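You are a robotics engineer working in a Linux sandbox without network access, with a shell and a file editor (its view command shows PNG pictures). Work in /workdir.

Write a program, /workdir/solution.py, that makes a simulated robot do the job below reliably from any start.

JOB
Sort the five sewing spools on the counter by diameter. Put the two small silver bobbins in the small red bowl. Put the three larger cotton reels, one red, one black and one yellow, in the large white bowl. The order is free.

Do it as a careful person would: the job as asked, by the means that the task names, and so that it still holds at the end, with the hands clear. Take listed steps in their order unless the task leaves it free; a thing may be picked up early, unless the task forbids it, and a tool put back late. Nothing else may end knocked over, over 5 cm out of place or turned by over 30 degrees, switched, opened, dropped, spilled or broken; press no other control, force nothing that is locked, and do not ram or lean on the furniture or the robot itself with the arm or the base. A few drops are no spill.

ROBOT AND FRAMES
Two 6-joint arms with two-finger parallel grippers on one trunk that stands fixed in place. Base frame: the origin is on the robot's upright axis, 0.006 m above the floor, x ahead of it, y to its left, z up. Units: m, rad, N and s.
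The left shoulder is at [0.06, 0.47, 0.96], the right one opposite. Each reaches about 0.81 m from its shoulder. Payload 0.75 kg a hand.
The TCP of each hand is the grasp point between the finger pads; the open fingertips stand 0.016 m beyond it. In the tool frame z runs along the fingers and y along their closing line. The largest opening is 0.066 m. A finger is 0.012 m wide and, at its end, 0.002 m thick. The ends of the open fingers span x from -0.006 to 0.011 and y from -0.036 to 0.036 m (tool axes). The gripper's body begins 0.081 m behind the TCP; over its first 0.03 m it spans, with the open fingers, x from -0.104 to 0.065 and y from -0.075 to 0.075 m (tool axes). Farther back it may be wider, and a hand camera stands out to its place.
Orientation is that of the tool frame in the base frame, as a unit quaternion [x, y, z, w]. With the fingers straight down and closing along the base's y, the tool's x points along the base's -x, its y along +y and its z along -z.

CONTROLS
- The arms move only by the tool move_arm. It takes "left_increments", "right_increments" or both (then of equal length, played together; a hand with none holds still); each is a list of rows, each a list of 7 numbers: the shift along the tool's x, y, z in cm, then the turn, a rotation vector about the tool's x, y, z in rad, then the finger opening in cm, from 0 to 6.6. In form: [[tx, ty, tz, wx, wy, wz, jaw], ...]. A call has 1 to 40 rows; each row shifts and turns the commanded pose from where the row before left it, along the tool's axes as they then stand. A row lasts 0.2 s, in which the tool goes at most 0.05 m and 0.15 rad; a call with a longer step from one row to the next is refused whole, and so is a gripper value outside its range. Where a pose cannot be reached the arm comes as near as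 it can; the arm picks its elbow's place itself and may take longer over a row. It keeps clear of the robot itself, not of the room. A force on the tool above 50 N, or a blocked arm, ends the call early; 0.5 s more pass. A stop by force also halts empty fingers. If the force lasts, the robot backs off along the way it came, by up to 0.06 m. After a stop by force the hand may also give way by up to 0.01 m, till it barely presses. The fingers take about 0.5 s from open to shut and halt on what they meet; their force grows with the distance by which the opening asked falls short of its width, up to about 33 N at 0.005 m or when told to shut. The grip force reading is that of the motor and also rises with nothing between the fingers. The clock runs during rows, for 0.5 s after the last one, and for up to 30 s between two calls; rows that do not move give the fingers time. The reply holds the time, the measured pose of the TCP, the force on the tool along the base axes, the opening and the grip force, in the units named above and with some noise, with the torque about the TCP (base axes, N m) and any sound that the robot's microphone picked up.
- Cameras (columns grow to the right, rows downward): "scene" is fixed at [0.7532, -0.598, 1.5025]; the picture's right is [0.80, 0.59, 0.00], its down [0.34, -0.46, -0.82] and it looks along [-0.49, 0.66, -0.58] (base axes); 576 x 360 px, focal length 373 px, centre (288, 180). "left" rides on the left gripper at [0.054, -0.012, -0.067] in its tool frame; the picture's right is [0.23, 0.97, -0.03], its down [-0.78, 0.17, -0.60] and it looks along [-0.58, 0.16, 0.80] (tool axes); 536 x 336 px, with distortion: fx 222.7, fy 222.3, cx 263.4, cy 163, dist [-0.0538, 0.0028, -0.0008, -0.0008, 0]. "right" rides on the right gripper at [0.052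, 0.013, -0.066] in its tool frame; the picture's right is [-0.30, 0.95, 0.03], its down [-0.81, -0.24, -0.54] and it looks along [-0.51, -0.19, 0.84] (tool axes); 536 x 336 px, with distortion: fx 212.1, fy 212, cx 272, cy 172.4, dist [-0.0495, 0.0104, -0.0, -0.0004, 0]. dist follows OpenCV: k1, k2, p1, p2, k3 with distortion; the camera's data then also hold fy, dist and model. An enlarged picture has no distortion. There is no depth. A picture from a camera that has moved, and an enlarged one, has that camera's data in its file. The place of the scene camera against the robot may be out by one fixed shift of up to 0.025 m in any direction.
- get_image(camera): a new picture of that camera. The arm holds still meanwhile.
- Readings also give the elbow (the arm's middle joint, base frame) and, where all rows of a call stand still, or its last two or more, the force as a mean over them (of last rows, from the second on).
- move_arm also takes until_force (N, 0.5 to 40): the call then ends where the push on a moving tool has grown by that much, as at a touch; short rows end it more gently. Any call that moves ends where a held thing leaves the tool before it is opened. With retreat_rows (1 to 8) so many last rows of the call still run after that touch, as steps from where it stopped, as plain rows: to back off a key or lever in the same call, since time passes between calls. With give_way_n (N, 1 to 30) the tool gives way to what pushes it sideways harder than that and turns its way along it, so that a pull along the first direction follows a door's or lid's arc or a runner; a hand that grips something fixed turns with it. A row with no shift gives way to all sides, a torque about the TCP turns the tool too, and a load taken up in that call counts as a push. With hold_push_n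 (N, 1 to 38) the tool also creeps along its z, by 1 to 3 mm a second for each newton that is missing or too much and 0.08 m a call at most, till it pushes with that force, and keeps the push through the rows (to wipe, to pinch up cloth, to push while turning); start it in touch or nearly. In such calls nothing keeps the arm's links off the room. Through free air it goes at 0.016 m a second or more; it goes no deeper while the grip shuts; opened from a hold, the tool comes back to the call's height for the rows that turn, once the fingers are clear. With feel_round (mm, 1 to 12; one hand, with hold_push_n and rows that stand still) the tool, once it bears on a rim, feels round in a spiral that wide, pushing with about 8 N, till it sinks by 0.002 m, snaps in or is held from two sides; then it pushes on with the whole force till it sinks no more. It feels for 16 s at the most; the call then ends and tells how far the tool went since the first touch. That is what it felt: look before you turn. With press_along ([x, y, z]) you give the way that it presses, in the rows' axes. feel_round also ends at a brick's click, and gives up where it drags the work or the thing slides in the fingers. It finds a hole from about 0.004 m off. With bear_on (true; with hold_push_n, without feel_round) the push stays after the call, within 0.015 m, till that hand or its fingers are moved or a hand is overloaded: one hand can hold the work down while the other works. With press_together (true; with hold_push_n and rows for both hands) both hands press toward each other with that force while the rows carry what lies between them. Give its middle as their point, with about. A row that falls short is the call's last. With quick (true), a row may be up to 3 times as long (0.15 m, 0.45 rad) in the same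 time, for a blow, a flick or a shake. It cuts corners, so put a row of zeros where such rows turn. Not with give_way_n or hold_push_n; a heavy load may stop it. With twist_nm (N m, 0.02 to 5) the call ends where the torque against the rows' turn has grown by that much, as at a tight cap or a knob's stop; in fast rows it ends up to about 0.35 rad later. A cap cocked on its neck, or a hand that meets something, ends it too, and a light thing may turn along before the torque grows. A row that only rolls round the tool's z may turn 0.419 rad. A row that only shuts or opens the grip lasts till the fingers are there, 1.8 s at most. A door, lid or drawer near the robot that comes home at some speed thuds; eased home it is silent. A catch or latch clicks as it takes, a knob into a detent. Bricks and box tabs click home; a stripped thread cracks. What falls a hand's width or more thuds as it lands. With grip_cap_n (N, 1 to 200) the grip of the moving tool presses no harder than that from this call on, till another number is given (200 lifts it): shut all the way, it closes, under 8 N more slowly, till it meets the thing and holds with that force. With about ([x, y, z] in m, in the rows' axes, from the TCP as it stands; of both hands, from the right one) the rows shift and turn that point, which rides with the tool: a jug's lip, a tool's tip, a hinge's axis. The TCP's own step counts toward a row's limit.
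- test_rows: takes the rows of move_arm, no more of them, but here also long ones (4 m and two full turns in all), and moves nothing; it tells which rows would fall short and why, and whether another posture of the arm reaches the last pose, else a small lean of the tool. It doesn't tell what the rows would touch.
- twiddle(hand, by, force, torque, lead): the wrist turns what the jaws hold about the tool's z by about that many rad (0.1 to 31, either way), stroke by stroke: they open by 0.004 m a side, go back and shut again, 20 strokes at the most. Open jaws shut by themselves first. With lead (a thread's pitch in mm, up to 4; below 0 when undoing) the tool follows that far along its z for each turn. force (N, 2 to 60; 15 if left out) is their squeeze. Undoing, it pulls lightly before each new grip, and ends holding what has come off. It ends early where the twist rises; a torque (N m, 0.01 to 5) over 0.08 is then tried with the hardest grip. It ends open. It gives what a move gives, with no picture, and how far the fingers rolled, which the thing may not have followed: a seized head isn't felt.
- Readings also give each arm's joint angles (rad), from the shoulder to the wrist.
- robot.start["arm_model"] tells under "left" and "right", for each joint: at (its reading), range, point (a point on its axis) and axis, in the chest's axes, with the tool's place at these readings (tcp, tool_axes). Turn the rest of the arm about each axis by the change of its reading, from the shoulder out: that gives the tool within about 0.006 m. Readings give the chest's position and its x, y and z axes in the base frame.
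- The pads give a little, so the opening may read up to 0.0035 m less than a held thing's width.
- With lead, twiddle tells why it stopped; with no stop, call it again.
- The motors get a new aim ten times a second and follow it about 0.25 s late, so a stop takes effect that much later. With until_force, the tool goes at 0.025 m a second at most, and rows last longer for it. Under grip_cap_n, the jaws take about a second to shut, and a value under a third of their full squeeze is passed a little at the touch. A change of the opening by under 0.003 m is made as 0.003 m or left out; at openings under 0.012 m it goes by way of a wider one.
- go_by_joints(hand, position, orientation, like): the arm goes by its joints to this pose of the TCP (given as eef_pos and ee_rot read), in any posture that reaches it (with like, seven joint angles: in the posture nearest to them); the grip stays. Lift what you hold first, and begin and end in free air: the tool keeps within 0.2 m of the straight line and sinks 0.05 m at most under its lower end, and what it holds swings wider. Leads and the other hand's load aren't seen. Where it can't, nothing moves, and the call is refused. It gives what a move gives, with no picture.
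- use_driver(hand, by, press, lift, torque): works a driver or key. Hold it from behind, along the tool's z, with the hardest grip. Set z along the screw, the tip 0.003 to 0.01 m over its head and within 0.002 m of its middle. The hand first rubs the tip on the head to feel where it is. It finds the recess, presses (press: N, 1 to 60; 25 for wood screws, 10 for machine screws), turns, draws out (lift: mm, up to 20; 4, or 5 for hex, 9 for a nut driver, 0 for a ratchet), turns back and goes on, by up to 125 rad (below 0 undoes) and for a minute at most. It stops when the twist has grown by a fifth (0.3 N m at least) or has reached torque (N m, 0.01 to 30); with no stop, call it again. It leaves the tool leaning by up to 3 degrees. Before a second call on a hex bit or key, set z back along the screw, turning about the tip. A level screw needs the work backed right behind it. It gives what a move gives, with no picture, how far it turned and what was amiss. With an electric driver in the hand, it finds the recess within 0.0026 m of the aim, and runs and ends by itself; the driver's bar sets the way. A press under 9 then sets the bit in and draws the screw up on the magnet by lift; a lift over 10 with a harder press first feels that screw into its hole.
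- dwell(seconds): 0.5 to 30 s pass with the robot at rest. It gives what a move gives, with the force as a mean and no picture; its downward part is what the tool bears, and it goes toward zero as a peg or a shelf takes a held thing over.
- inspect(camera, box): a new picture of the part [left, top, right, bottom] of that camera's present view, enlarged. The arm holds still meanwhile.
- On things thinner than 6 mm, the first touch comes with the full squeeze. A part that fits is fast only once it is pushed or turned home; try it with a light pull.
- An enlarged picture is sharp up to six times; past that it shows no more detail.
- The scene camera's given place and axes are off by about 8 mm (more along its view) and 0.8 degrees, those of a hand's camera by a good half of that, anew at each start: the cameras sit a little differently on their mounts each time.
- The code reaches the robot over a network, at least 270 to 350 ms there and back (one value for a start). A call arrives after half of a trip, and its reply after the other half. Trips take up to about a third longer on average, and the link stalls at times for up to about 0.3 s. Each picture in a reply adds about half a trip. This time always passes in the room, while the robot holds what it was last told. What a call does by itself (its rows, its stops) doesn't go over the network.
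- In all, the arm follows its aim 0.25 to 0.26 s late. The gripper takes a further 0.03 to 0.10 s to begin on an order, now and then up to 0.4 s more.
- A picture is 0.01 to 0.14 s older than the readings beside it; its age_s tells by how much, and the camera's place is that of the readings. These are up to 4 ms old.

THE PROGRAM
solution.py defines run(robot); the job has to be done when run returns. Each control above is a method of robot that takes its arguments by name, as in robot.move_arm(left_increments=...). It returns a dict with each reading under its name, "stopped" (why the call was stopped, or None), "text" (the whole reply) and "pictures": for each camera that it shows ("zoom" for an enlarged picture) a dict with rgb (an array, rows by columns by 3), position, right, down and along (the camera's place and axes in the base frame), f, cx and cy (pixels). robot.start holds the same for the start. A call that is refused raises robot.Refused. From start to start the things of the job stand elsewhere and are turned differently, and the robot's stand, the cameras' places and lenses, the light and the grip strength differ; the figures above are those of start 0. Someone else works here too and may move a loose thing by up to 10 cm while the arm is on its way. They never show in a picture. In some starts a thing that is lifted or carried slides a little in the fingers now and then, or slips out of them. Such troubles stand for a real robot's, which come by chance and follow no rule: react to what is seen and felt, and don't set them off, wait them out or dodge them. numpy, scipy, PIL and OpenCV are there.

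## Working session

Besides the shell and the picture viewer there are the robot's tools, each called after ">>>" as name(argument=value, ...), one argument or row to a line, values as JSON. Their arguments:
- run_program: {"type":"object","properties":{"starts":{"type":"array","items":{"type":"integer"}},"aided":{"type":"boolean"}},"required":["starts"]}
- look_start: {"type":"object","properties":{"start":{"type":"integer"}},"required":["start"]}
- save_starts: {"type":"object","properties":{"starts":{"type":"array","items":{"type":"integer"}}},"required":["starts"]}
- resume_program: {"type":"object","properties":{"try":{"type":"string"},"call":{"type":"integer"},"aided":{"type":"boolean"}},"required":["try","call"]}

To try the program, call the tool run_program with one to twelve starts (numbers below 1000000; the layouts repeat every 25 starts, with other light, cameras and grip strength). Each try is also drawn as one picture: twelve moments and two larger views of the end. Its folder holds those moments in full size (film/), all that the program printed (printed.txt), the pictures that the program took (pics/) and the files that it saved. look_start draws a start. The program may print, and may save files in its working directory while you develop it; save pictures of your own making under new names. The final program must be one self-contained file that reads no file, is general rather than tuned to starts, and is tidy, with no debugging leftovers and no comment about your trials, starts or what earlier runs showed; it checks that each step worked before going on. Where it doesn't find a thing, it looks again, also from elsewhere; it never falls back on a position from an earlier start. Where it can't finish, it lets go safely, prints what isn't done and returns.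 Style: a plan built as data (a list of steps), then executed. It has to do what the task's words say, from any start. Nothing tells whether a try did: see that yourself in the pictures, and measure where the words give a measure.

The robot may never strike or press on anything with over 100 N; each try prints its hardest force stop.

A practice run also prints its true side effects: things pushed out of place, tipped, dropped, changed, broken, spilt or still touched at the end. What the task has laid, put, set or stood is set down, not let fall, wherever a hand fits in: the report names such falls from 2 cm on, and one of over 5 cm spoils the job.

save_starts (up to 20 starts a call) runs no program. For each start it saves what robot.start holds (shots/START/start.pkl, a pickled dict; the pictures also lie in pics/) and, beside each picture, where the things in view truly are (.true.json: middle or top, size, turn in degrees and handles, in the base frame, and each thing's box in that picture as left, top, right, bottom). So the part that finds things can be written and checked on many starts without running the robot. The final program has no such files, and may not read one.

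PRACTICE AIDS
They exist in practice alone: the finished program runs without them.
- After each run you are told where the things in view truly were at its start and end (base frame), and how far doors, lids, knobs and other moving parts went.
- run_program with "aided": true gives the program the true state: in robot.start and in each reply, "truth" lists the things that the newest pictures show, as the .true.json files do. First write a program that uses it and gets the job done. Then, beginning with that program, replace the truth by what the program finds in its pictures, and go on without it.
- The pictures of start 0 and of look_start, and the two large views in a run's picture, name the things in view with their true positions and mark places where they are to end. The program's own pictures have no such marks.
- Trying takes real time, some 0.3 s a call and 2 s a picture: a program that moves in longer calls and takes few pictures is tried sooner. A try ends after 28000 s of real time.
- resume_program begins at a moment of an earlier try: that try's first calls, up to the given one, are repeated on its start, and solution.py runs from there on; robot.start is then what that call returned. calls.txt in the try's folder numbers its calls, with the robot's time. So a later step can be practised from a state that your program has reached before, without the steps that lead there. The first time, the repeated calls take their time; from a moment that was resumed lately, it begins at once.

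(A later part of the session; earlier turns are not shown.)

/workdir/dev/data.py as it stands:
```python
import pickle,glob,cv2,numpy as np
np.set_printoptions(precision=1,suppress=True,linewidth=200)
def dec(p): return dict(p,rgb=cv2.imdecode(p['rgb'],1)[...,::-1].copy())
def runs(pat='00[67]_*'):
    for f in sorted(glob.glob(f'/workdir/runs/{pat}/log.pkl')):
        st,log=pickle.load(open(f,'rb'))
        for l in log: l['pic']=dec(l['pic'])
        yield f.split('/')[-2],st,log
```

```bash
cd /workdir; cat dev/p1_*.py dev/p2_*.py
```

```text
"""Sorts the sewing spools: bobbins into the red bowl, cotton reels into the white bowl."""
from copy import copy
from dataclasses import dataclass, field, replace
from itertools import product

import cv2
import numpy as np
from scipy import ndimage
from scipy.optimize import least_squares
from scipy.spatial.transform import Rotation

UP = np.array([0.0, 0.0, 1.0])
FULL_OPENING = 0.066
SQUEEZE = 12  # N


class Trouble(Exception):
    """A step did not go as it should."""


def unit(v):
    return v / (np.linalg.norm(v, axis=-1, keepdims=True) + 1e-12)


def apart(a, b):
    """Distance as seen from above."""
    return np.linalg.norm(np.asarray(a)[..., :2] - np.asarray(b)[..., :2], axis=-1)


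def rot_y(a):
    return np.array([[np.cos(a), 0, np.sin(a)], [0, 1, 0], [-np.sin(a), 0, np.cos(a)]])


def rot_z(a):
    return np.array([[np.cos(a), -np.sin(a), 0], [np.sin(a), np.cos(a), 0], [0, 0, 1]])


def turned(vector):
    return Rotation.from_rotvec(vector).as_matrix()


def turn_of(matrix):
    return Rotation.from_matrix(matrix).as_rotvec()


def disc(middle, radius, step):
    """A level grid of points round middle."""
    steps = np.arange(-radius, radius, step)
    grid = np.stack(np.meshgrid(steps, steps, [0.0]), -1).reshape(-1, 3)
    return middle + grid[np.linalg.norm(grid, axis=1) < radius]


def in_batches(function, items):
    return np.concatenate([function(part) for part in np.array_split(items, len(items) // 1500 + 1)])


def brush(radius):
    return cv2.getStructuringElement(cv2.MORPH_ELLIPSE, (2 * round(radius) + 1,) * 2)


# ---------------------------------------------------------------- arms

class Arm:
    """Kinematics and motion of one arm, with the joints' sag and friction made up for."""

    def __init__(self, robot, side):
        self.robot, self.side = robot, side
        model = robot.start["arm_model"][side]
        points = np.array(model["point"] + [model["tcp"]]) + robot.start["chest position"]
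        self.base, self.shoulder = points[0], points[1]
        self.sign = model["axis"][0][2]
        self.upper, self.fore, self.hand = (np.linalg.norm(points[b] - points[a])
                                            for a, b in ((1, 3), (3, 5), (5, 7)))
        self.limits = np.delete(model["range"], 2, axis=0)
        upper = rot_z(-self.sign * model["at"][0]) @ (points[3] - points[1])
        self.crank = np.arctan2(upper[0], upper[2]) - model["at"][1]
        middle = self.shoulder + rot_z(self.sign * 0.7) @ [0.5, 0, 0]
        self.usual = self.inverse(middle, self.tool_axes(middle, 0.1))
        self.set_offsets(np.zeros(6))
        self.read(robot.start)
        self.jaw = FULL_OPENING
        self.aim_anew()

    def set_offsets(self, offsets):
        """Takes the joints to stand this far from their readings, with the TCP true in the usual posture."""
        self.offsets = offsets
        self.drift = self.forward(self.usual + offsets)[0] - self.forward(self.usual)[0]

    def aim_anew(self):
        """Reckons the commanded pose from the readings alone."""
        self.lean = np.zeros(6)
        self.aim = self.forward(self.joints - self.lag(self.joints, self.lean))

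    def read(self, reply):
        self.joints = np.delete(reply[self.side + "_joint angles"], 2)
        self.reading = np.array(reply[self.side + "_eef_pos"]), self.forward(self.joints)[1]
        self.width = reply[self.side + "_width"]

    def links(self, q):
        """Elbow, wrist, TCP and tool axes at these joint angles."""
        waist = rot_z(self.sign * q[0])
        forearm = waist @ rot_y(q[1] + q[2])
        axes = forearm @ rot_z(self.sign * q[3]) @ rot_y(q[4]) @ rot_z(self.sign * q[5])
        elbow = self.shoulder + self.upper * (waist @ rot_y(q[1] + self.crank))[:, 2]
        wrist = elbow + self.fore * forearm[:, 2]
        return elbow, wrist, wrist + self.hand * axes[:, 2], axes

    def forward(self, q):
        return self.links(q)[2:]

    def inverse(self, position, axes, margin=0.0):
        """Joint angles for a tool pose, or None if it is not reached with this margin (rad)."""
        wrist = position - self.hand * axes[:, 2] - self.shoulder
        cosine = (wrist @ wrist - self.upper ** 2 - self.fore ** 2) / (2 * self.upper * self.fore)
        if abs(cosine) > np.cos(0.12 + 2 * margin):
            return None
        bend, bearing = np.arccos(cosine), np.arctan2(wrist[1], wrist[0])
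        pitch = (np.arctan2(np.hypot(*wrist[:2]), wrist[2])
                 - np.arctan2(self.fore * np.sin(bend), self.upper + self.fore * cosine))
        m = (rot_z(bearing) @ rot_y(pitch + bend)).T @ axes
        q = np.array([self.sign * bearing, pitch - self.crank, bend + self.crank,
                      self.sign * np.arctan2(m[1, 2], m[0, 2]), np.arccos(np.clip(m[2, 2], -1, 1)),
                      self.sign * np.arctan2(m[2, 1], -m[2, 0])])
        room = np.minimum(q - self.limits[:, 0], self.limits[:, 1] - q).min()
        wrist_bent = q[4] > (0.2 if margin else 0.05)
        return q if room > 0.03 + margin / 2 and wrist_bent else None

    def true_pose(self, q):
        position, axes = self.forward(q + self.offsets)
        return position - self.drift, axes

    @property
    def pose(self):
        return self.true_pose(self.joints)

    @property
    def position(self):
        return self.pose[0]

    def posture(self, position, axes, margin=0.0):
        """The joint readings at which the tool truly has this pose, or None."""
        q = self.inverse(position + self.drift, axes, margin)
        return None if q is None else q - self.offsets

    def bearing(self, point):
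        return np.arctan2(point[1] - self.shoulder[1], point[0] - self.shoulder[0])

    def tool_axes(self, point, tilt, swing=0.0):
        """Fingers leaning outward by tilt, swung about the vertical; the closing line stays level."""
        return rot_z(self.bearing(point) + swing) @ rot_y(np.pi - tilt)

    def lag(self, q, lean):
        """How far the joints rest from their command; lean is the way that each last moved."""
        lever = self.upper * np.sin(q[1] + self.crank) + self.fore / 2 * np.sin(q[1] + q[2])
        sag = np.array([0, 0.057 * lever, 0.007, 0, 0.002, 0])
        friction = np.array([0.002, 0.010 + 0.029 * lever, 0.007, 0.0016, 0.0028, 0.0028])
        return sag - lean * friction

    def line(self, start, end, step):
        """Joint angles along a straight line between two poses, or None if it leaves the reach."""
        turn = turn_of(end[1] @ start[1].T)
        count = int(max(np.linalg.norm(end[0] - start[0]) / step, np.linalg.norm(turn) / 0.09)) + 1
        path = [self.posture(start[0] + s * (end[0] - start[0]), turned(s * turn) @ start[1])
                for s in np.arange(1, count + 1) / count]
        return None if any(q is None for q in path) else path

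    def sweep(self, start, end, step):
        """Joint angles along an even change from one posture to another."""
        poses = [self.forward(q) for q in np.linspace(start, end, 9)]
        count = int(8 * max(max(np.linalg.norm(b[0] - a[0]) / step,
                                np.linalg.norm(turn_of(b[1] @ a[1].T)) / 0.09)
                            for a, b in zip(poses, poses[1:]))) + 1
        return list(np.linspace(start, end, count + 1)[1:])

    def move(self, position, axes, step=0.025, free=True):
        """Goes to a pose: straight where the joints can follow that, else by the joints."""
        end = self.posture(position, axes)
        if end is None:
            raise Trouble(f"the {self.side} arm does not reach there")
        path = self.line(self.pose, (position, axes), step)
        if path is None or np.abs(np.diff([self.joints] + path, axis=0)).max() > 0.3:
            path = self.sweep(self.joints, end, step)
        self.follow(path, free)

    def settle(self, position, axes, within=0.002):
        """Goes slowly to a pose near the work, and takes up what it falls short by."""
        self.move(position, axes, 0.008, free=False)
        miss = position - self.position
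        if np.linalg.norm(miss) > within:
            self.move(position + np.clip(miss, -0.003, 0.003), axes, 0.008, free=False)

    def follow(self, path, free=True):
        """Plays a path of joint angles; in free air, what is left over corrects the known aim."""
        rows, last = [], self.joints
        for q in path:
            lean = np.where(np.abs(q - last) > 0.001, np.sign(q - last), self.lean)
            if lean[1] != self.lean[1]:
                rows += self.rows_to(last - self.lag(last, 0.6 * lean))
            rows += self.rows_to(q - self.lag(q, lean))
            last, self.lean = q, lean
        self.play(rows + [self.still()])
        if free:
            position, axes = self.forward(last)
            self.aim = (self.aim[0] + 0.7 * np.clip(self.reading[0] - position, -0.02, 0.02),
                        turned(0.4 * turn_of(self.reading[1] @ axes.T)) @ self.aim[1])

    def rows_to(self, q):
        (start, start_axes), (end, end_axes) = self.aim, self.forward(q)
        turn = turn_of(start_axes.T @ end_axes)
        count = int(max(np.linalg.norm(end - start) / 0.048, np.linalg.norm(turn) / 0.145)) + 1
        self.aim = (end, end_axes)
        return [[*(100 * (start_axes @ turned(turn * i / count)).T @ (end - start) / count),
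                 *(turn / count), 100 * self.jaw] for i in range(count)]

    def still(self):
        return [0, 0, 0, 0, 0, 0, 100 * self.jaw]

    def play(self, rows, **options):
        for first in range(0, len(rows), 40):
            part = np.round(rows[first:first + 40], 6).tolist()
            reply = self.robot.move_arm(**{self.side + "_increments": part}, **options)
            self.read(reply)
            if reply["stopped"]:
                self.aim_anew()
                raise Trouble(f"the {self.side} arm stopped: {reply['stopped']}")

    def grip(self, opening):
        """Moves the fingers and waits till they are there or have come to a halt."""
        self.jaw = float(np.clip(opening, 0, FULL_OPENING))
        for rows in (3, 1, 1, 2):
            before = self.width
            self.play([self.still()] * rows, grip_cap_n=SQUEEZE)
            if abs(self.width - self.jaw) < 0.0015 or (rows < 3 and abs(self.width - before) < 0.0005):
                break


# ---------------------------------------------------------------- pictures

class View:
    """A picture with the camera that took it."""

    def __init__(self, picture):
        self.rgb = np.asarray(picture["rgb"], np.float32)
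        self.eye = np.array(picture["position"], float)
        self.axes = np.column_stack([picture[name] for name in ("right", "down", "along")])
        self.focal = np.array([picture["f"], picture.get("fy", picture["f"])])
        self.centre = np.array([picture["cx"], picture["cy"]]) - 0.5
        self.distortion = np.array(picture.get("dist", np.zeros(5)), float)
        self.size = np.array(self.rgb.shape[1::-1])
        self.unhidden = np.ones(self.rgb.shape[:2], np.float32)
        self.tone = np.log(self.rgb + 0.5 * np.median(self.rgb) + 5)
        self.edge_maps = {}
        self.grey = self.calm = self.bare = None
        self.crowded = False  # spools stand so close here that only their tops can be relied on

    def project(self, points):
        local = (points - self.eye) @ self.axes
        flat = local[..., :2] / np.maximum(local[..., 2:], 1e-3)
        if self.distortion.any():
            k1, k2, p1, p2, k3 = self.distortion
            r2 = np.minimum((flat ** 2).sum(-1, keepdims=True), 4.0)
            skew = np.clip(2 * flat @ [[p2], [p1]], -0.1, 0.1)
            flat = flat * (1 + r2 * (k1 + r2 * (k2 + r2 * k3)) + skew) + r2 * [p2, p1]
        return flat * self.focal + self.centre

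    def at_height(self, points, height):
        """The points on the same lines of sight at this height."""
        return self.eye + (points - self.eye) * (height - self.eye[2]) / (points[..., 2:] - self.eye[2])

    def project_edges(self, points, tangents):
        """Pixels and unit normals of edges in space."""
        pixels = self.project(points)
        return pixels, unit(self.project(points + 1e-4 * tangents) - pixels)[..., ::-1] * [-1, 1]

    @staticmethod
    def sample(image, pixels):
        """The image's values at these pixels; 0 outside it."""
        flat = np.clip(pixels, -1e4, 1e4).astype(np.float32).reshape(-1, 2)
        padded = np.resize(flat, (len(flat) // 1024 + 1, 1024, 2))
        values = cv2.remap(image, padded, None, cv2.INTER_LINEAR).reshape(-1, *image.shape[2:])
        return values[:len(flat)].reshape(pixels.shape[:-1] + image.shape[2:])

    def colour(self, points):
        return self.sample(self.rgb, self.project(points)) + 1

    def sees(self, points):
        return self.sample(self.unhidden, self.project(points)) > 0.99

    def is_bare(self, points):
        """Whether bare counter shows behind these points."""
        return self.sample(self.bare, self.project(points)) > 0.5

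    def patch_width(self, points):
        """How wide the patch is that breaks the bare counter at these points; 0 where it lies bare."""
        patches = np.uint8(cv2.erode(self.unhidden, brush(3)) > self.bare)
        _, labels, boxes, _ = cv2.connectedComponentsWithStats(patches)
        widths = np.float32(boxes[:, 2:4].max(1)[labels] * patches)
        return self.sample(widths, np.round(self.project(points))) / self.scale(points)

    def scale(self, points):
        """Pixels to a metre at these points."""
        return self.focal[0] / np.maximum((points - self.eye) @ self.axes[:, 2], 0.03)

    def edge_map(self, blur):
        """Each pixel's edge direction (as a doubled angle), of length near 1 on a clear edge."""
        blur = round(blur * 2) / 2
        if blur not in self.edge_maps:
            tone = cv2.GaussianBlur(self.tone, (0, 0), 0.8)
            gx, gy = (cv2.Scharr(tone, -1, *way, scale=1 / 32) for way in ((1, 0), (0, 1)))
            xx, yy, xy = (cv2.GaussianBlur(a.mean(2), (0, 0), max(blur, 0.5))
                          for a in (gx * gx, gy * gy, gx * gy))
            floor = 4 * np.percentile(xx + yy, 40) + 1e-6
            self.edge_maps[blur] = np.dstack([xx - yy, 2 * xy]) / (xx + yy + floor)[..., None]
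        return self.edge_maps[blur]

    def agreement(self, points, tangents, blur):
        """From -1 to 1 for each point: whether the picture has an edge there that runs this way."""
        pixels, normals = self.project_edges(points, tangents)
        found, nx, ny = self.sample(self.edge_map(blur), pixels), normals[..., 0], normals[..., 1]
        return found[..., 0] * (nx * nx - ny * ny) + found[..., 1] * 2 * nx * ny

    def without(self, bodies):
        """This view, with what lies behind the bodies (each a set of points) marked as not seen."""
        view = copy(self)
        view.unhidden = self.unhidden.copy()
        for points in bodies:
            points = points[(points - self.eye) @ self.axes[:, 2] > 0.005]
            if len(points):
                hull = cv2.convexHull(np.clip(self.project(points), -2e4, 2e4).astype(np.int32))
                cv2.fillConvexPoly(view.unhidden, hull, 0)
                cv2.polylines(view.unhidden, [hull], True, 0, int(0.002 * self.scale(points[0])) + 1)
        return view

    def find_counter(self, middle, things=()):
        """Takes the commonest colour between the things here as the counter's, and marks where it lies bare."""
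        grid = disc(middle, 0.2, 0.006)
        pixels = self.project(grid)[self.without(thing.hull() for thing in things).sees(grid)]
        if len(pixels) < 20:
            pixels = np.argwhere(self.unhidden[::8, ::8])[:, ::-1] * 8.0
        smooth = np.log(cv2.GaussianBlur(self.rgb, (0, 0), 1.2) + 1)
        colours = self.sample(smooth, pixels)
        near = np.linalg.norm(colours[::len(colours) // 150 + 1, None] - colours, axis=-1) < 0.25
        self.grey = np.exp(np.median(colours[near[near.sum(1).argmax()]], 0))
        smooth -= np.log(self.grey)
        light = smooth.mean(2)
        slope = np.hypot(*np.gradient(light))
        calm = ((np.ptp(smooth, axis=2) < 0.2) & (np.abs(light + 0.1) < 0.6) & (self.unhidden > 0)
                & (slope < 0.008 + 4 * np.percentile(self.sample(slope, pixels), 35)))
        self.calm = calm.astype(np.float32)
        opened = cv2.morphologyEx(self.calm, cv2.MORPH_OPEN, brush(min(0.009 * self.scale(middle), 20)))
        labels = ndimage.label(opened)[0]
        votes = np.bincount(labels[tuple(pixels.astype(int).T[::-1])], minlength=labels.max() + 1)
        votes[0] = 0
        self.bare = (votes > 0.25 * votes.max())[labels].astype(np.float32)
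        return self

    def shed(self):
        """Keeps only the camera and where the counter lies bare."""
        self.rgb = self.tone = self.edge_maps = self.calm = self.unhidden = None

    def box_around(self, points):
        """The part of the picture that holds these points, in the picture's own proportions."""
        pixels = self.project(points)
        low, high = pixels.min(0), pixels.max(0)
        half = self.size / 2 * np.clip(((high - low) / self.size).max(), 1 / 6, 0.9)
        middle = np.clip((low + high) / 2, half, self.size - half)
        return [int(v) for v in (*(middle - half), *(middle + half))]

    def tiles(self, middle, extent, pixel):
        """Overlapping boxes round middle, nearest first, each enlarged till a pixel spans so many metres."""
        points = disc(middle, extent, 0.03)
        pixels = np.clip(self.project(points), 0, self.size)
        size = self.size * np.clip(self.scale(middle) * pixel, 1 / 6, 0.9)
        low = np.minimum(pixels.min(0), self.size - size)
        high = np.maximum(pixels.max(0) - size, low)
        counts = np.ceil((high - low) / (0.85 * size)).astype(int) + 1
        corners = sorted(np.array(list(product(*map(np.linspace, low, high, counts)))),
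                         key=lambda corner: apart(corner + size / 2, self.project(middle)))
        return [[int(v) for v in (*corner, *(corner + size))] for corner in corners]


def fit_edges(view, outline, spread, reach, outward=None):
    """Draws outline(x) -> (points, tangents, shown) onto the edges near it, from x = 0 on.

    spread says how far each part of x may be expected to go, reach how far the edges may lie (pixels),
    outward how the colour changes across them, if that is known.
    Gives x, its deviations and the share of the outline that lies on an edge."""
    x, spread = np.zeros(len(spread)), np.asarray(spread)
    tone = cv2.GaussianBlur(view.tone, (0, 0), 0.7)
    for span in (reach, max(reach / 2, 2.0), max(reach / 3, 1.5)):
        points, tangents, shown = outline(x * spread)
        shown = shown & view.sees(points)
        pixels, normals = view.project_edges(points, tangents)
        steps = np.arange(-span - 1, span + 1.01, 0.125)
        profile = view.sample(tone, pixels[:, None] + steps[:, None] * normals[:, None])
        change = profile[:, 12:] - profile[:, :-12]
        contrast = np.linalg.norm(change, axis=-1) if outward is None else change @ outward
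        contrast = ndimage.gaussian_filter1d(contrast, 3) * np.exp(-0.5 * (steps[6:-6] / (span + 1)) ** 2)
        edges = pixels + steps[6:-6][contrast.argmax(1), None] * normals

        def misses(x):
            miss = ((view.project(outline(x * spread)[0]) - edges) * normals).sum(1)[shown] / 0.6
            return np.r_[np.sign(miss) * np.sqrt(np.log1p(miss ** 2)), x]

        fit = least_squares(misses, x, method="lm", max_nfev=60)
        x = fit.x
    doubt = np.linalg.norm(np.linalg.pinv(fit.jac), axis=1) * spread
    return x * spread, doubt, (np.abs(fit.fun[:-len(x)]) < 1.15).sum() / max(shown.sum(), 1)


# ---------------------------------------------------------------- the hand and its camera

PAD_X, TIP_Z = 0.0027, 0.016
FINGER_RIM = np.array([[12.4, 13.2, -8], [7.6, 2.3, 16], [7.6, 0, 16], [-2.1, 0, 16], [-12.6, 3, -12]]) / 1000


def finger_edges(width):
    """The outline of the open fingertips as the hand's camera sees it, in the tool frame."""
    points, tangents = [], []
    for side, (first, count) in product((1, -1), ((0, 10), (2, 4), (3, 10))):
        a, b = (FINGER_RIM[first:first + 2] + [0, width / 2, 0]) * [1, side, 1]
        points += list(np.linspace(a, b, count + 2)[1:-1])
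        tangents += [side * unit(b - a)] * count
    return np.array(points), np.array(tangents)


def camera_shift(view, position, axes, width):
    """Where the camera truly sits against its given place (tool frame), and how well that fits."""
    points, tangents = finger_edges(width)

    def outline(shift):
        return position + (points - shift[..., None, :]) @ axes.T, tangents @ axes.T, np.ones(len(points), bool)

    def contrast(shifts):
        pixels, normals = view.project_edges(*outline(shifts)[:2])
        rise = view.sample(tone, pixels + step * normals) - view.sample(tone, pixels - step * normals)
        return np.clip(rise, -0.15, 0.15).mean(1)

    tone, step = view.tone.mean(2), 0.0008 * view.scale(position)
    guesses = np.array(list(product(np.linspace(-0.018, 0.018, 31), repeat=3)))
    rough = guesses[in_batches(contrast, guesses).argmax()]
    fine, _, share = fit_edges(view, lambda x: outline(rough + x), [0.003] * 3, 1.5 * step)
    return rough + fine, share


def finger_corners(width, side):
    """The corners of one finger's hull in the tool frame."""
    sections = ((TIP_Z, 0.005, 0.0025), (-0.040, 0.017, 0.029), (-0.062, 0.021, 0.032))
    return np.array([[PAD_X + x * half, side * (width / 2 + y * thick), z]
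                     for z, half, thick in sections for x, y in product((-1, 1), (0, 1))])
```

```bash
cd /workdir; cat dev/p3_*.py; cat dev/debug.py dev/common.py
```

```text
# ---------------------------------------------------------------- finding things

@dataclass(frozen=True)
class Kind:
    name: str
    radius: float
    height: float
    count: int
    inside: tuple = ()  # a bowl's inner (radius, height), from its middle out


BOBBIN = Kind("bobbin", 0.01025, 0.0117, 2)
REEL = Kind("cotton reel", 0.0147, 0.048, 3)
RED_BOWL = Kind("red bowl", 0.042, 0.041, 1,
                ((0, 0.007), (0.024, 0.007), (0.029, 0.013), (0.034, 0.023), (0.038, 0.041)))
WHITE_BOWL = Kind("white bowl", 0.0715, 0.059, 1,
                  ((0, 0.007), (0.037, 0.007), (0.047, 0.016), (0.058, 0.030), (0.068, 0.059)))
BOWL_FOR = {REEL: WHITE_BOWL, BOBBIN: RED_BOWL}
THREAD_RADIUS, HUB_RADIUS = 0.0133, 0.0028
LINING_RADIUS = 0.0383  # where the red bowl's pale inside meets its red rim
REDDER = (0.7, -1.0, 0.0)
WHITE_BOWL_WALL = np.array([(0.0715, 0.057), (0.068, 0.043), (0.062, 0.028), (0.052, 0.014), (0.036, 0.002)])
LYING = [rot_z(a)[:, 0] for a in np.radians(np.arange(0, 180, 10))]


@dataclass(eq=False)
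class Thing:
    kind: Kind
    centre: np.ndarray
    axis: np.ndarray
    score: float = 0.0
    doubt: np.ndarray = None  # deviations of the fit: across, across and along the sight, then three turns
    measured: bool = False  # whether a hand's camera has seen it from close by
    failed: list = field(default_factory=list)  # the tool axes of each vain try to pick it up

    @property
    def upright(self):
        return abs(self.axis[2]) > 0.7

    @property
    def half_height(self):
        return self.kind.height / 2 if self.upright else self.kind.radius

    @property
    def top(self):
        return self.centre + self.half_height * UP

    def hull(self, margin=0.0):
        """Points round both ends and the middle."""
        solid = Solid(self.centre, self.axis, self.centre + [0.3, 0.5, 0.8])
        heights = np.repeat([-1, 0, 1], 12) * (self.kind.height / 2 + margin)
        return solid.at(self.kind.radius + margin, heights, np.arange(36) * 30)[0]

    def __str__(self):
        return self.kind.name


class Solid:
    """Points of round things at one or many centres; angle 0 and the upper end both face the camera."""

    def __init__(self, centres, axis, eye):
        self.centres = centres[..., None, :]
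        sight = eye - self.centres
        self.axis = axis * np.where(sight @ axis[:, None] < 0, -1, 1) if abs(axis[2]) < 0.7 else axis
        self.rise = (sight * self.axis).sum(-1)
        across = sight - self.rise[..., None] * self.axis + 1e-7
        self.run = np.linalg.norm(across, axis=-1)
        self.front = unit(across)
        self.side = np.cross(self.axis, self.front)

    def at(self, radius, height, degrees):
        """Points, and the ring's tangents there; heights count from the middle."""
        angle, radius, height = (np.asarray(a, float)[..., None] for a in (np.radians(degrees), radius, height))
        spoke = np.cos(angle) * self.front + np.sin(angle) * self.side
        tangent = np.cos(angle) * self.side - np.sin(angle) * self.front
        return self.centres + radius * spoke + height * self.axis, tangent

    def reach(self, radius, height, degrees, level):
        """How far from the axis a point seems to lie, seen against the plane at this level."""
        share = (level - height) / np.maximum(self.rise - height, 1e-3)
        return radius * (1 - share) + share * self.run * np.cos(np.radians(degrees))


def outline_of(view, kind, centres, axis):
    """Points and tangents of the edges that a thing shows, and which of them are in sight."""
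    solid, top, parts = Solid(centres, axis, view.eye), kind.height / 2, []
    ring = np.arange(0, 360, 7.5 if kind.inside else 15)
    if kind is RED_BOWL:
        parts.append((*solid.at(LINING_RADIUS, top - 0.001, ring), True))
    elif kind is WHITE_BOWL:
        radii, heights = (WHITE_BOWL_WALL - [0, top]).T
        outermost = np.argmax([solid.reach(r, h, ring, top) for r, h in zip(radii, heights)], 0)
        parts.append((*solid.at(radii[outermost], heights[outermost], ring), True))
    else:
        flange = 0.002 if kind is REEL else 0.0006
        parts.append((*solid.at(kind.radius, top - flange * (np.cos(np.radians(ring)) > 0), ring), True))
        arc = np.linspace(-60, 60, 7) if abs(axis[2]) > 0.7 else np.linspace(-75, 75, 11)
        parts.append((*solid.at(kind.radius, -top, arc),
                      solid.reach(kind.radius, -top, arc, top) > kind.radius + 0.002))
    if kind is REEL:
        heights = np.tile(np.linspace(-0.8, 0.5, 6) * top, 2)
        angles = np.degrees(np.arccos(np.minimum(THREAD_RADIUS / solid.run, 1))) * np.repeat([-1, 1], 6)
        points = solid.at(THREAD_RADIUS, heights, angles)[0]
        parts.append((points, 0 * points + solid.axis, solid.reach(0, heights, 0, top) > 0.008))
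    if view.crowded and abs(axis[2]) > 0.7:
        parts[1:] = [(points, tangents, False) for points, tangents, _ in parts[1:]]
    points, tangents = (np.concatenate([part[i] for part in parts], -2) for i in (0, 1))
    return points, tangents, np.concatenate([np.broadcast_to(s, p.shape[:-1]) for p, _, s in parts], -1)


def ramp(value, low, high):
    return np.clip((value - low) / (high - low), 0, 1)


def hues(colours):
    """From 0 to 1, how red, yellow and black these colours are; 1, 1, 1 is the counter's colour."""
    r, g, b = np.moveaxis(np.log(colours), -1, 0)
    return {"black": ramp(colours.max(-1), 1.3, 0.6) * ramp(np.ptp([r, g, b], axis=0), 0.45, 0.3),
            "red": ramp(r - g, 0.15, 0.35) * ramp((g - b) / (np.abs(r - g) + 0.05), 0.9, 0.55),
            "yellow": ramp(g - b, 0.2, 0.4) * ramp((r - g) / (np.abs(g - b) + 0.05), 0.6, 0.45)}


def likeness(view, kind, centres, axis):
    """From 0 to 1, how well the colours about these centres suit the kind."""
    solid, top, ring = Solid(centres, axis, view.eye), kind.height / 2, np.arange(0, 360, 45)
    upright, steep = abs(axis[2]) > 0.7, ((solid.rise - top) / solid.run)[..., 0]

    def shade(radius, height, degrees=ring):
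        return view.colour(solid.at(radius, height, degrees)[0]) / view.grey

    def mean_seen(values, radius, height):
        seen = view.sees(solid.at(radius, height, ring)[0])
        return (values * seen).sum(-1) / np.maximum(seen.sum(-1), 1)

    face = np.log(shade(0.62 * kind.radius, top))
    light, tint = (mean_seen(a, 0.62 * kind.radius, top) for a in (face.mean(-1), np.ptp(face, axis=-1)))
    plain = ramp(tint, 0.85, 0.6) if kind.inside else ramp(tint, 0.6, 0.4)
    if kind is WHITE_BOWL:
        inner, rim, outer = (np.log(shade(share * kind.radius, top)).mean(-1) for share in (0.88, 0.97, 1.25))
        brighter = ramp(np.maximum(inner, rim) - outer, 0, 0.12)
        return plain * ramp(mean_seen(brighter, 1.25 * kind.radius, top), 0.2, 0.5)
    if kind is RED_BOWL:
        rim = np.max([hues(shade(r, top - 0.001))["red"] for r in (0.038, 0.040, 0.042)], 0)
        return plain * ramp(mean_seen(rim - hues(np.exp(face))["red"] / 2, 0.04, top), 0.1, 0.4)
    hub = np.log(shade([0] + [0.001] * 4, top, [0, 0, 90, 180, 270])).mean(-1).min(-1) - light
    even = ramp(mean_seen(np.abs(face.mean(-1) - light[..., None]), 0.62 * kind.radius, top), 0.15, 0.06)
    if kind is BOBBIN:
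        around = centres[..., None, :] + 0.026 * np.array([rot_z(a)[:, 0] for a in np.radians(ring)])
        seen = view.sees(around)
        bare = (view.sample(view.calm, view.project(around)) * seen).sum(-1) / np.maximum(seen.sum(-1), 1)
        top_face = even * ramp(hub, -0.22, -0.1) * ramp(light, -1, -0.7) * ramp(steep, 0.3, 0.4)
        return plain * ramp(bare + view.crowded, 0.1, 0.35) * (top_face if upright else 1)
    body = shade(THREAD_RADIUS, np.repeat([-0.6, -0.2, 0.2], 3) * top, [-35, 0, 35] * 3)
    thread = ramp(np.max([share.mean(-1) for share in hues(body).values()], 0), 0.1, 0.4)
    if upright:
        from_above = plain * even * ramp(hub, -0.08, -0.22) * ramp(light, -0.15, 0.1) * ramp(steep, 0.15, 0.25)
        from_beside = thread * ramp(steep, 0.35, 0.25) * (solid.run[..., 0] < 0.18)
        return np.maximum(from_above, from_beside)
    ends = [np.max([shade(kind.radius, end * (top - inset), [-30, 0, 30]).min(-1).mean(-1)
                    for inset in (-0.001, 0.001, 0.003)], 0) for end in (-1, 1)]
    return thread * ramp(np.min(ends, 0) / body.min(-1).mean(-1), 1.1, 1.35)


def hub_match(view, centre, axis):
    """From 0 to 1, how well a face seen from above shows a reel's one round hole, and no print."""
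    solid = Solid(centre, axis, view.eye)
    if abs(axis[2]) < 0.7 or solid.rise[0] - REEL.height / 2 < 0.3 * solid.run[0]:
        return 1.0
    radii = np.linspace(0, 0.75 * REEL.radius, 200)
    light = view.colour(solid.at(radii, REEL.height / 2, 137.5 * np.arange(200))[0]).mean(1)
    blur = 0.0007 + 1.2 / view.scale(centre)
    ideal = ramp(radii, HUB_RADIUS - blur, HUB_RADIUS + blur)
    return ramp(unit(light - light.mean()) @ unit(ideal - ideal.mean()), 0.55, 0.8)


def shows_thread(view, place, bowl):
    """Whether the colour of a reel shows near a place in a bowl."""
    points = disc(place, 0.03, 0.002)
    inside = view.sees(points) & (apart(view.at_height(points, bowl.top[2]), bowl.centre) < 0.9 * bowl.kind.radius)
    return any(((share > 0.9) & inside).mean() > 0.16 for share in hues(view.colour(points) / view.grey).values())


def support(view, kind, centres, axis, blur):
    """How much of the outline the picture bears out; what is out of sight counts a little against it."""
    points, tangents, shown = outline_of(view, kind, centres, axis)
    seen, unseen_weight = shown & view.sees(points), 0.25 if kind.inside else 0.4
    return ((view.agreement(points, tangents, blur) * seen).sum(-1)
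            / (seen.sum(-1) + unseen_weight * (shown & ~seen).sum(-1)))


def refine(view, kind, centre, axis, tip=0.07):
    """Fits a thing's outline to the picture; its known size gives its distance."""
    sight = centre - view.eye
    sideways = unit(np.cross(sight, view.axes[:, 1]))
    frame = np.column_stack([sideways, unit(np.cross(sight, sideways)), unit(sight)])

    def pose(x):
        return centre + frame @ x[:3], turned(x[3:]) @ axis

    size = kind.radius * view.scale(centre)
    spread = [kind.radius / 3] * 2 + [min(0.06 * np.linalg.norm(sight), 0.015), tip, tip, 0.2]
    x, doubt, _ = fit_edges(view, lambda x: outline_of(view, kind, *pose(x)), spread,
                            max(2.0, (0.08 if kind is WHITE_BOWL else 0.16) * size),
                            REDDER if kind is RED_BOWL else None)
    score = support(view, kind, *pose(x), max(0.5, 0.02 * size)) * likeness(view, kind, *pose(x))
    if kind is REEL:
        score *= hub_match(view, *pose(x))
    return Thing(kind, *pose(x), float(score), doubt)


def find(view, kind, middle, extent, axes=(UP,), least=0.6):
    """The things of a kind that rest within extent of middle and at about its level. Best first."""
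    grid = disc(middle, extent, kind.radius / (12 if kind.inside else 6))
    grid = grid[(view.sees(grid + kind.height / 2 * UP) | bool(kind.inside)) & (view.scale(grid) * kind.radius > 5)]
    grid = grid[np.abs(view.project(grid) / view.size - 0.5).max(1) < 0.8]
    if len(axes) > 1 and not view.crowded:
        widths = view.patch_width(grid + kind.radius * UP)
        # On its rim, a bobbin looks like a piece of any long edge, so it has to stand alone.
        widest = 0.037 + 8 / view.scale(grid) if kind is BOBBIN else np.inf
        grid = grid[(widths > 1.6 * kind.radius) & (widths < widest)]
    if len(grid) == 0:
        return []
    blur = float(np.clip(0.07 * kind.radius * np.median(view.scale(grid)), 0.5, 7 if kind.inside else 4))
    guesses = []
    for axis in axes:
        centres = grid + UP * Thing(kind, middle, axis).half_height
        looks = in_batches(lambda part: likeness(view, kind, part, axis), centres)
        centres, looks = centres[looks > 0.3], looks[looks > 0.3]
        if len(centres):
            scores = in_batches(lambda part: support(view, kind, part, axis, blur), centres) * (0.5 + looks / 2)
            guesses += [(scores[i], centres[i], axis) for i in np.flatnonzero(scores > 0.25)]
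    tried, found = [], []
    for _, centre, axis in sorted(guesses, key=lambda guess: -guess[0]):
        if len(tried) < 4 + 2 * kind.count and all(apart(centre, other) > 0.5 * kind.radius for other in tried):
            tried.append(centre)
            found.append(refine(view, kind, centre, axis))
    return distinct([thing for thing in found if thing.score >= least
                     and abs(thing.centre[2] - thing.half_height - middle[2]) < 0.03 + 2 * thing.doubt[2]])


def distinct(things):
    """The best of those that stand in each other's place."""
    kept = []
    for thing in sorted(things, key=lambda thing: -thing.score):
        if all(apart(thing.centre, other.centre) > 1.4 * thing.kind.radius for other in kept):
            kept.append(thing)
    return kept


def find_spools(view, middle, extent, lying=(), least=0.6):
    """The reels and bobbins in a picture; the kinds named in lying are sought on their sides too."""
    spools = []
    for kind in (REEL, BOBBIN):
        found = find(view, kind, middle, extent, least=max(least, 0.62) if kind is REEL else least)
        if kind in lying:
            rest = view.without(thing.hull() for thing in found if thing.score > 0.7)
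            found = distinct(found + find(rest, kind, middle, extent, LYING, max(least, 0.62)))
        view = view.without(thing.hull() for thing in found)
        spools += found
    return spools

# ---- development harness (not part of the solution)
import pickle, time, traceback
np.set_printoptions(linewidth=200, suppress=True, precision=1)
_N={'bobbin':BOBBIN,'cotton reel':REEL,'dip bowl':RED_BOWL,'cereal bowl':WHITE_BOWL}
_S=dict(calls=0,truth=[],clock=0); _V=[]; _F=open('log.txt','w')
def L(*a): print(f"[{_S['calls']} {_S['clock']:.0f}s]",*a,file=_F,flush=True)
def mm(v): return (np.asarray(v)*1000).round(1)
class _Spy:
    def __init__(s,r): s.r=r; s.start=r.start; s.Refused=r.Refused
    def __getattr__(s,n):
        def f(**k):
            rep=getattr(s.r,n)(**k); _S['calls']+=1; _S['clock']=rep.get('clock',_S['clock'])
            if rep.get('pictures'): _S['truth']=rep.get('truth',[]); _S['pic']=list(rep['pictures'].values())[0]
            if rep.get('stopped') or 'sound' in rep.get('text','') or 'thud' in rep.get('text',''): L('   !!',rep['stopped'],[l for l in rep['text'].split('\n') if 'sound' in l or 'thud' in l or 'width' in l or 'contact' in l])
            return rep
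        return f
def _true(t):
    T=[u for u in _S['truth'] if _N.get(u['name']) is t.kind]
    return min(T,key=lambda u:apart(u['centre'],t.centre)) if T else None
def _d(t):
    u=_true(t)
    return f"{t.kind.name[:3]}{'' if t.upright else '(lying)'} {mm(t.centre).round()} s{t.score:.2f}"+(f" err{mm(t.centre-u['centre'])} t{u.get('tilt')}" if u else '')
def _wrap(o,n,after=None,before=None):
    g=isinstance(o,dict); f=o[n] if g else getattr(o,n)
    def w(*a,**k):
        if before: before(*a,**k)
        r=f(*a,**k)
        if after: after(r,*a,**k)
        return r
    o.__setitem__(n,w) if g else setattr(o,n,w)
def _keep(v,c,*a):
    _V.append(dict(call=_S['calls'],jpg=cv2.imencode('.jpg',v.rgb.astype(np.uint8)[...,::-1],[cv2.IMWRITE_JPEG_QUALITY,98,cv2.IMWRITE_JPEG_SAMPLING_FACTOR,cv2.IMWRITE_JPEG_SAMPLING_FACTOR_444])[1],
      pic={k:x for k,x in _S['pic'].items() if k!='rgb'},eye=v.eye,axes=v.axes,unhidden=np.packbits(v.unhidden>0),truth=_S['truth'],place=c.below(a[1]),
      things=[(t.kind.name,t.centre,t.axis) for t in c.things],by=[f.name for f in traceback.extract_stack()]))
_wrap(Counter,'prepared',_keep)
for _n in('survey','look_over','check_bowl','pick','put','set_down'):
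    _wrap(Job,_n,before=lambda j,s,n=_n:L(n.upper(),s.hand and s.hand.side,s.thing and _d(s.thing)[:28],s.taker and s.taker.side,s.place))
_wrap(Counter,'search_scene',lambda r,c:L('  scene:',' | '.join(_d(t).split('err')[0] for t in c.things)))
_wrap(Job,'look_over',lambda r,j,s:L('  known:',' | '.join(_d(t) for t in j.counter.things)))
_wrap(Counter,'examine',lambda r,c,h,t,*a:L('  seen',_d(t),'level',mm(c.level),'off',np.degrees(h.offsets[1:])))
_wrap(Counter,'count_in',lambda r,c,h,b:L('  in bowl:',' | '.join(_d(t)+('' if t.measured else ' UNSEEN') for t in c.sorted if BOWL_FOR[t.kind] is b.kind)))
def _mv(n):
    def f(m,h,*a):
        if m: L(f"  {n} tilt {np.degrees(tilt_of(m.axes)):.0f} swing {(np.degrees(np.arctan2(-m.axes[0,1],m.axes[1,1])-h.bearing(m.position))+180)%360-180:.0f} open {m.opening*1000:.0f} cost {m.cost:.2f} at {mm(m.position).round()}")
    return f
_wrap(globals(),'plan_grasp',_mv('grasp')); _wrap(globals(),'plan_release',_mv('release'))
_wrap(Arm,'settle',lambda r,h,p,a,*x:L('  settled',mm(h.position-p),np.degrees(turn_of(h.pose[1]@a.T))))
_wrap(Hand,'take',lambda r,h,*a:L('  took',mm(h.width),mm(h.held.centre)))
_wrap(Job,'travel',lambda r,j,h,*a,**k:h.held and L('  carried at',mm(h.position[2]-j.counter.level),'w',mm(h.width)))
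def _held(v,c,h,pl):
    if h.held:
        p,R=h.pose; t=replace(h.held,centre=p+R@h.held.centre); u=_true(t)
        if u: L('  held: true - thought (tool)',mm(R.T@(u['centre']-t.centre)),'tilt',u['tilt'],'thought',round(np.degrees(np.arccos(abs((R@h.held.axis)[2])))))
_wrap(Counter,'glance',_held)
_run=run
def run(robot):
    global print
    import builtins
    def print(*a,**k):
        builtins.print(*a,**k)
        if 'file' not in k: L('>>',*a)
    t=time.process_time()
    try: _run(_Spy(robot))
    except Exception: L(traceback.format_exc()); raise
    finally:
        pickle.dump(_V,open('views.pkl','wb')); print('calls',_S['calls'],'clock',_S['clock'],'cpu',round(time.process_time()-t))
import sys,time; sys.path.insert(0,'/workdir/dev')
from data import *; from sheet import sheet
exec(''.join(open(f).read() for f in sorted(glob.glob('/workdir/dev/p[1-9]_*.py'))))
KIND={'bobbin':BOBBIN,'cotton reel':REEL,'dip bowl':RED_BOWL,'cereal bowl':WHITE_BOWL}
def draw(im,v,t,col=(0,255,0)):
    P,T,S=outline_of(v,t.kind,t.centre,t.axis)
    for p in v.project(P)[S]: cv2.circle(im,tuple(np.round(p).astype(int)),1,col,-1)
    cv2.putText(im,f'{t.kind.name[0]}{t.score:.2f}',tuple(v.project(P).max(0).astype(int)),0,0.4,col)
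```

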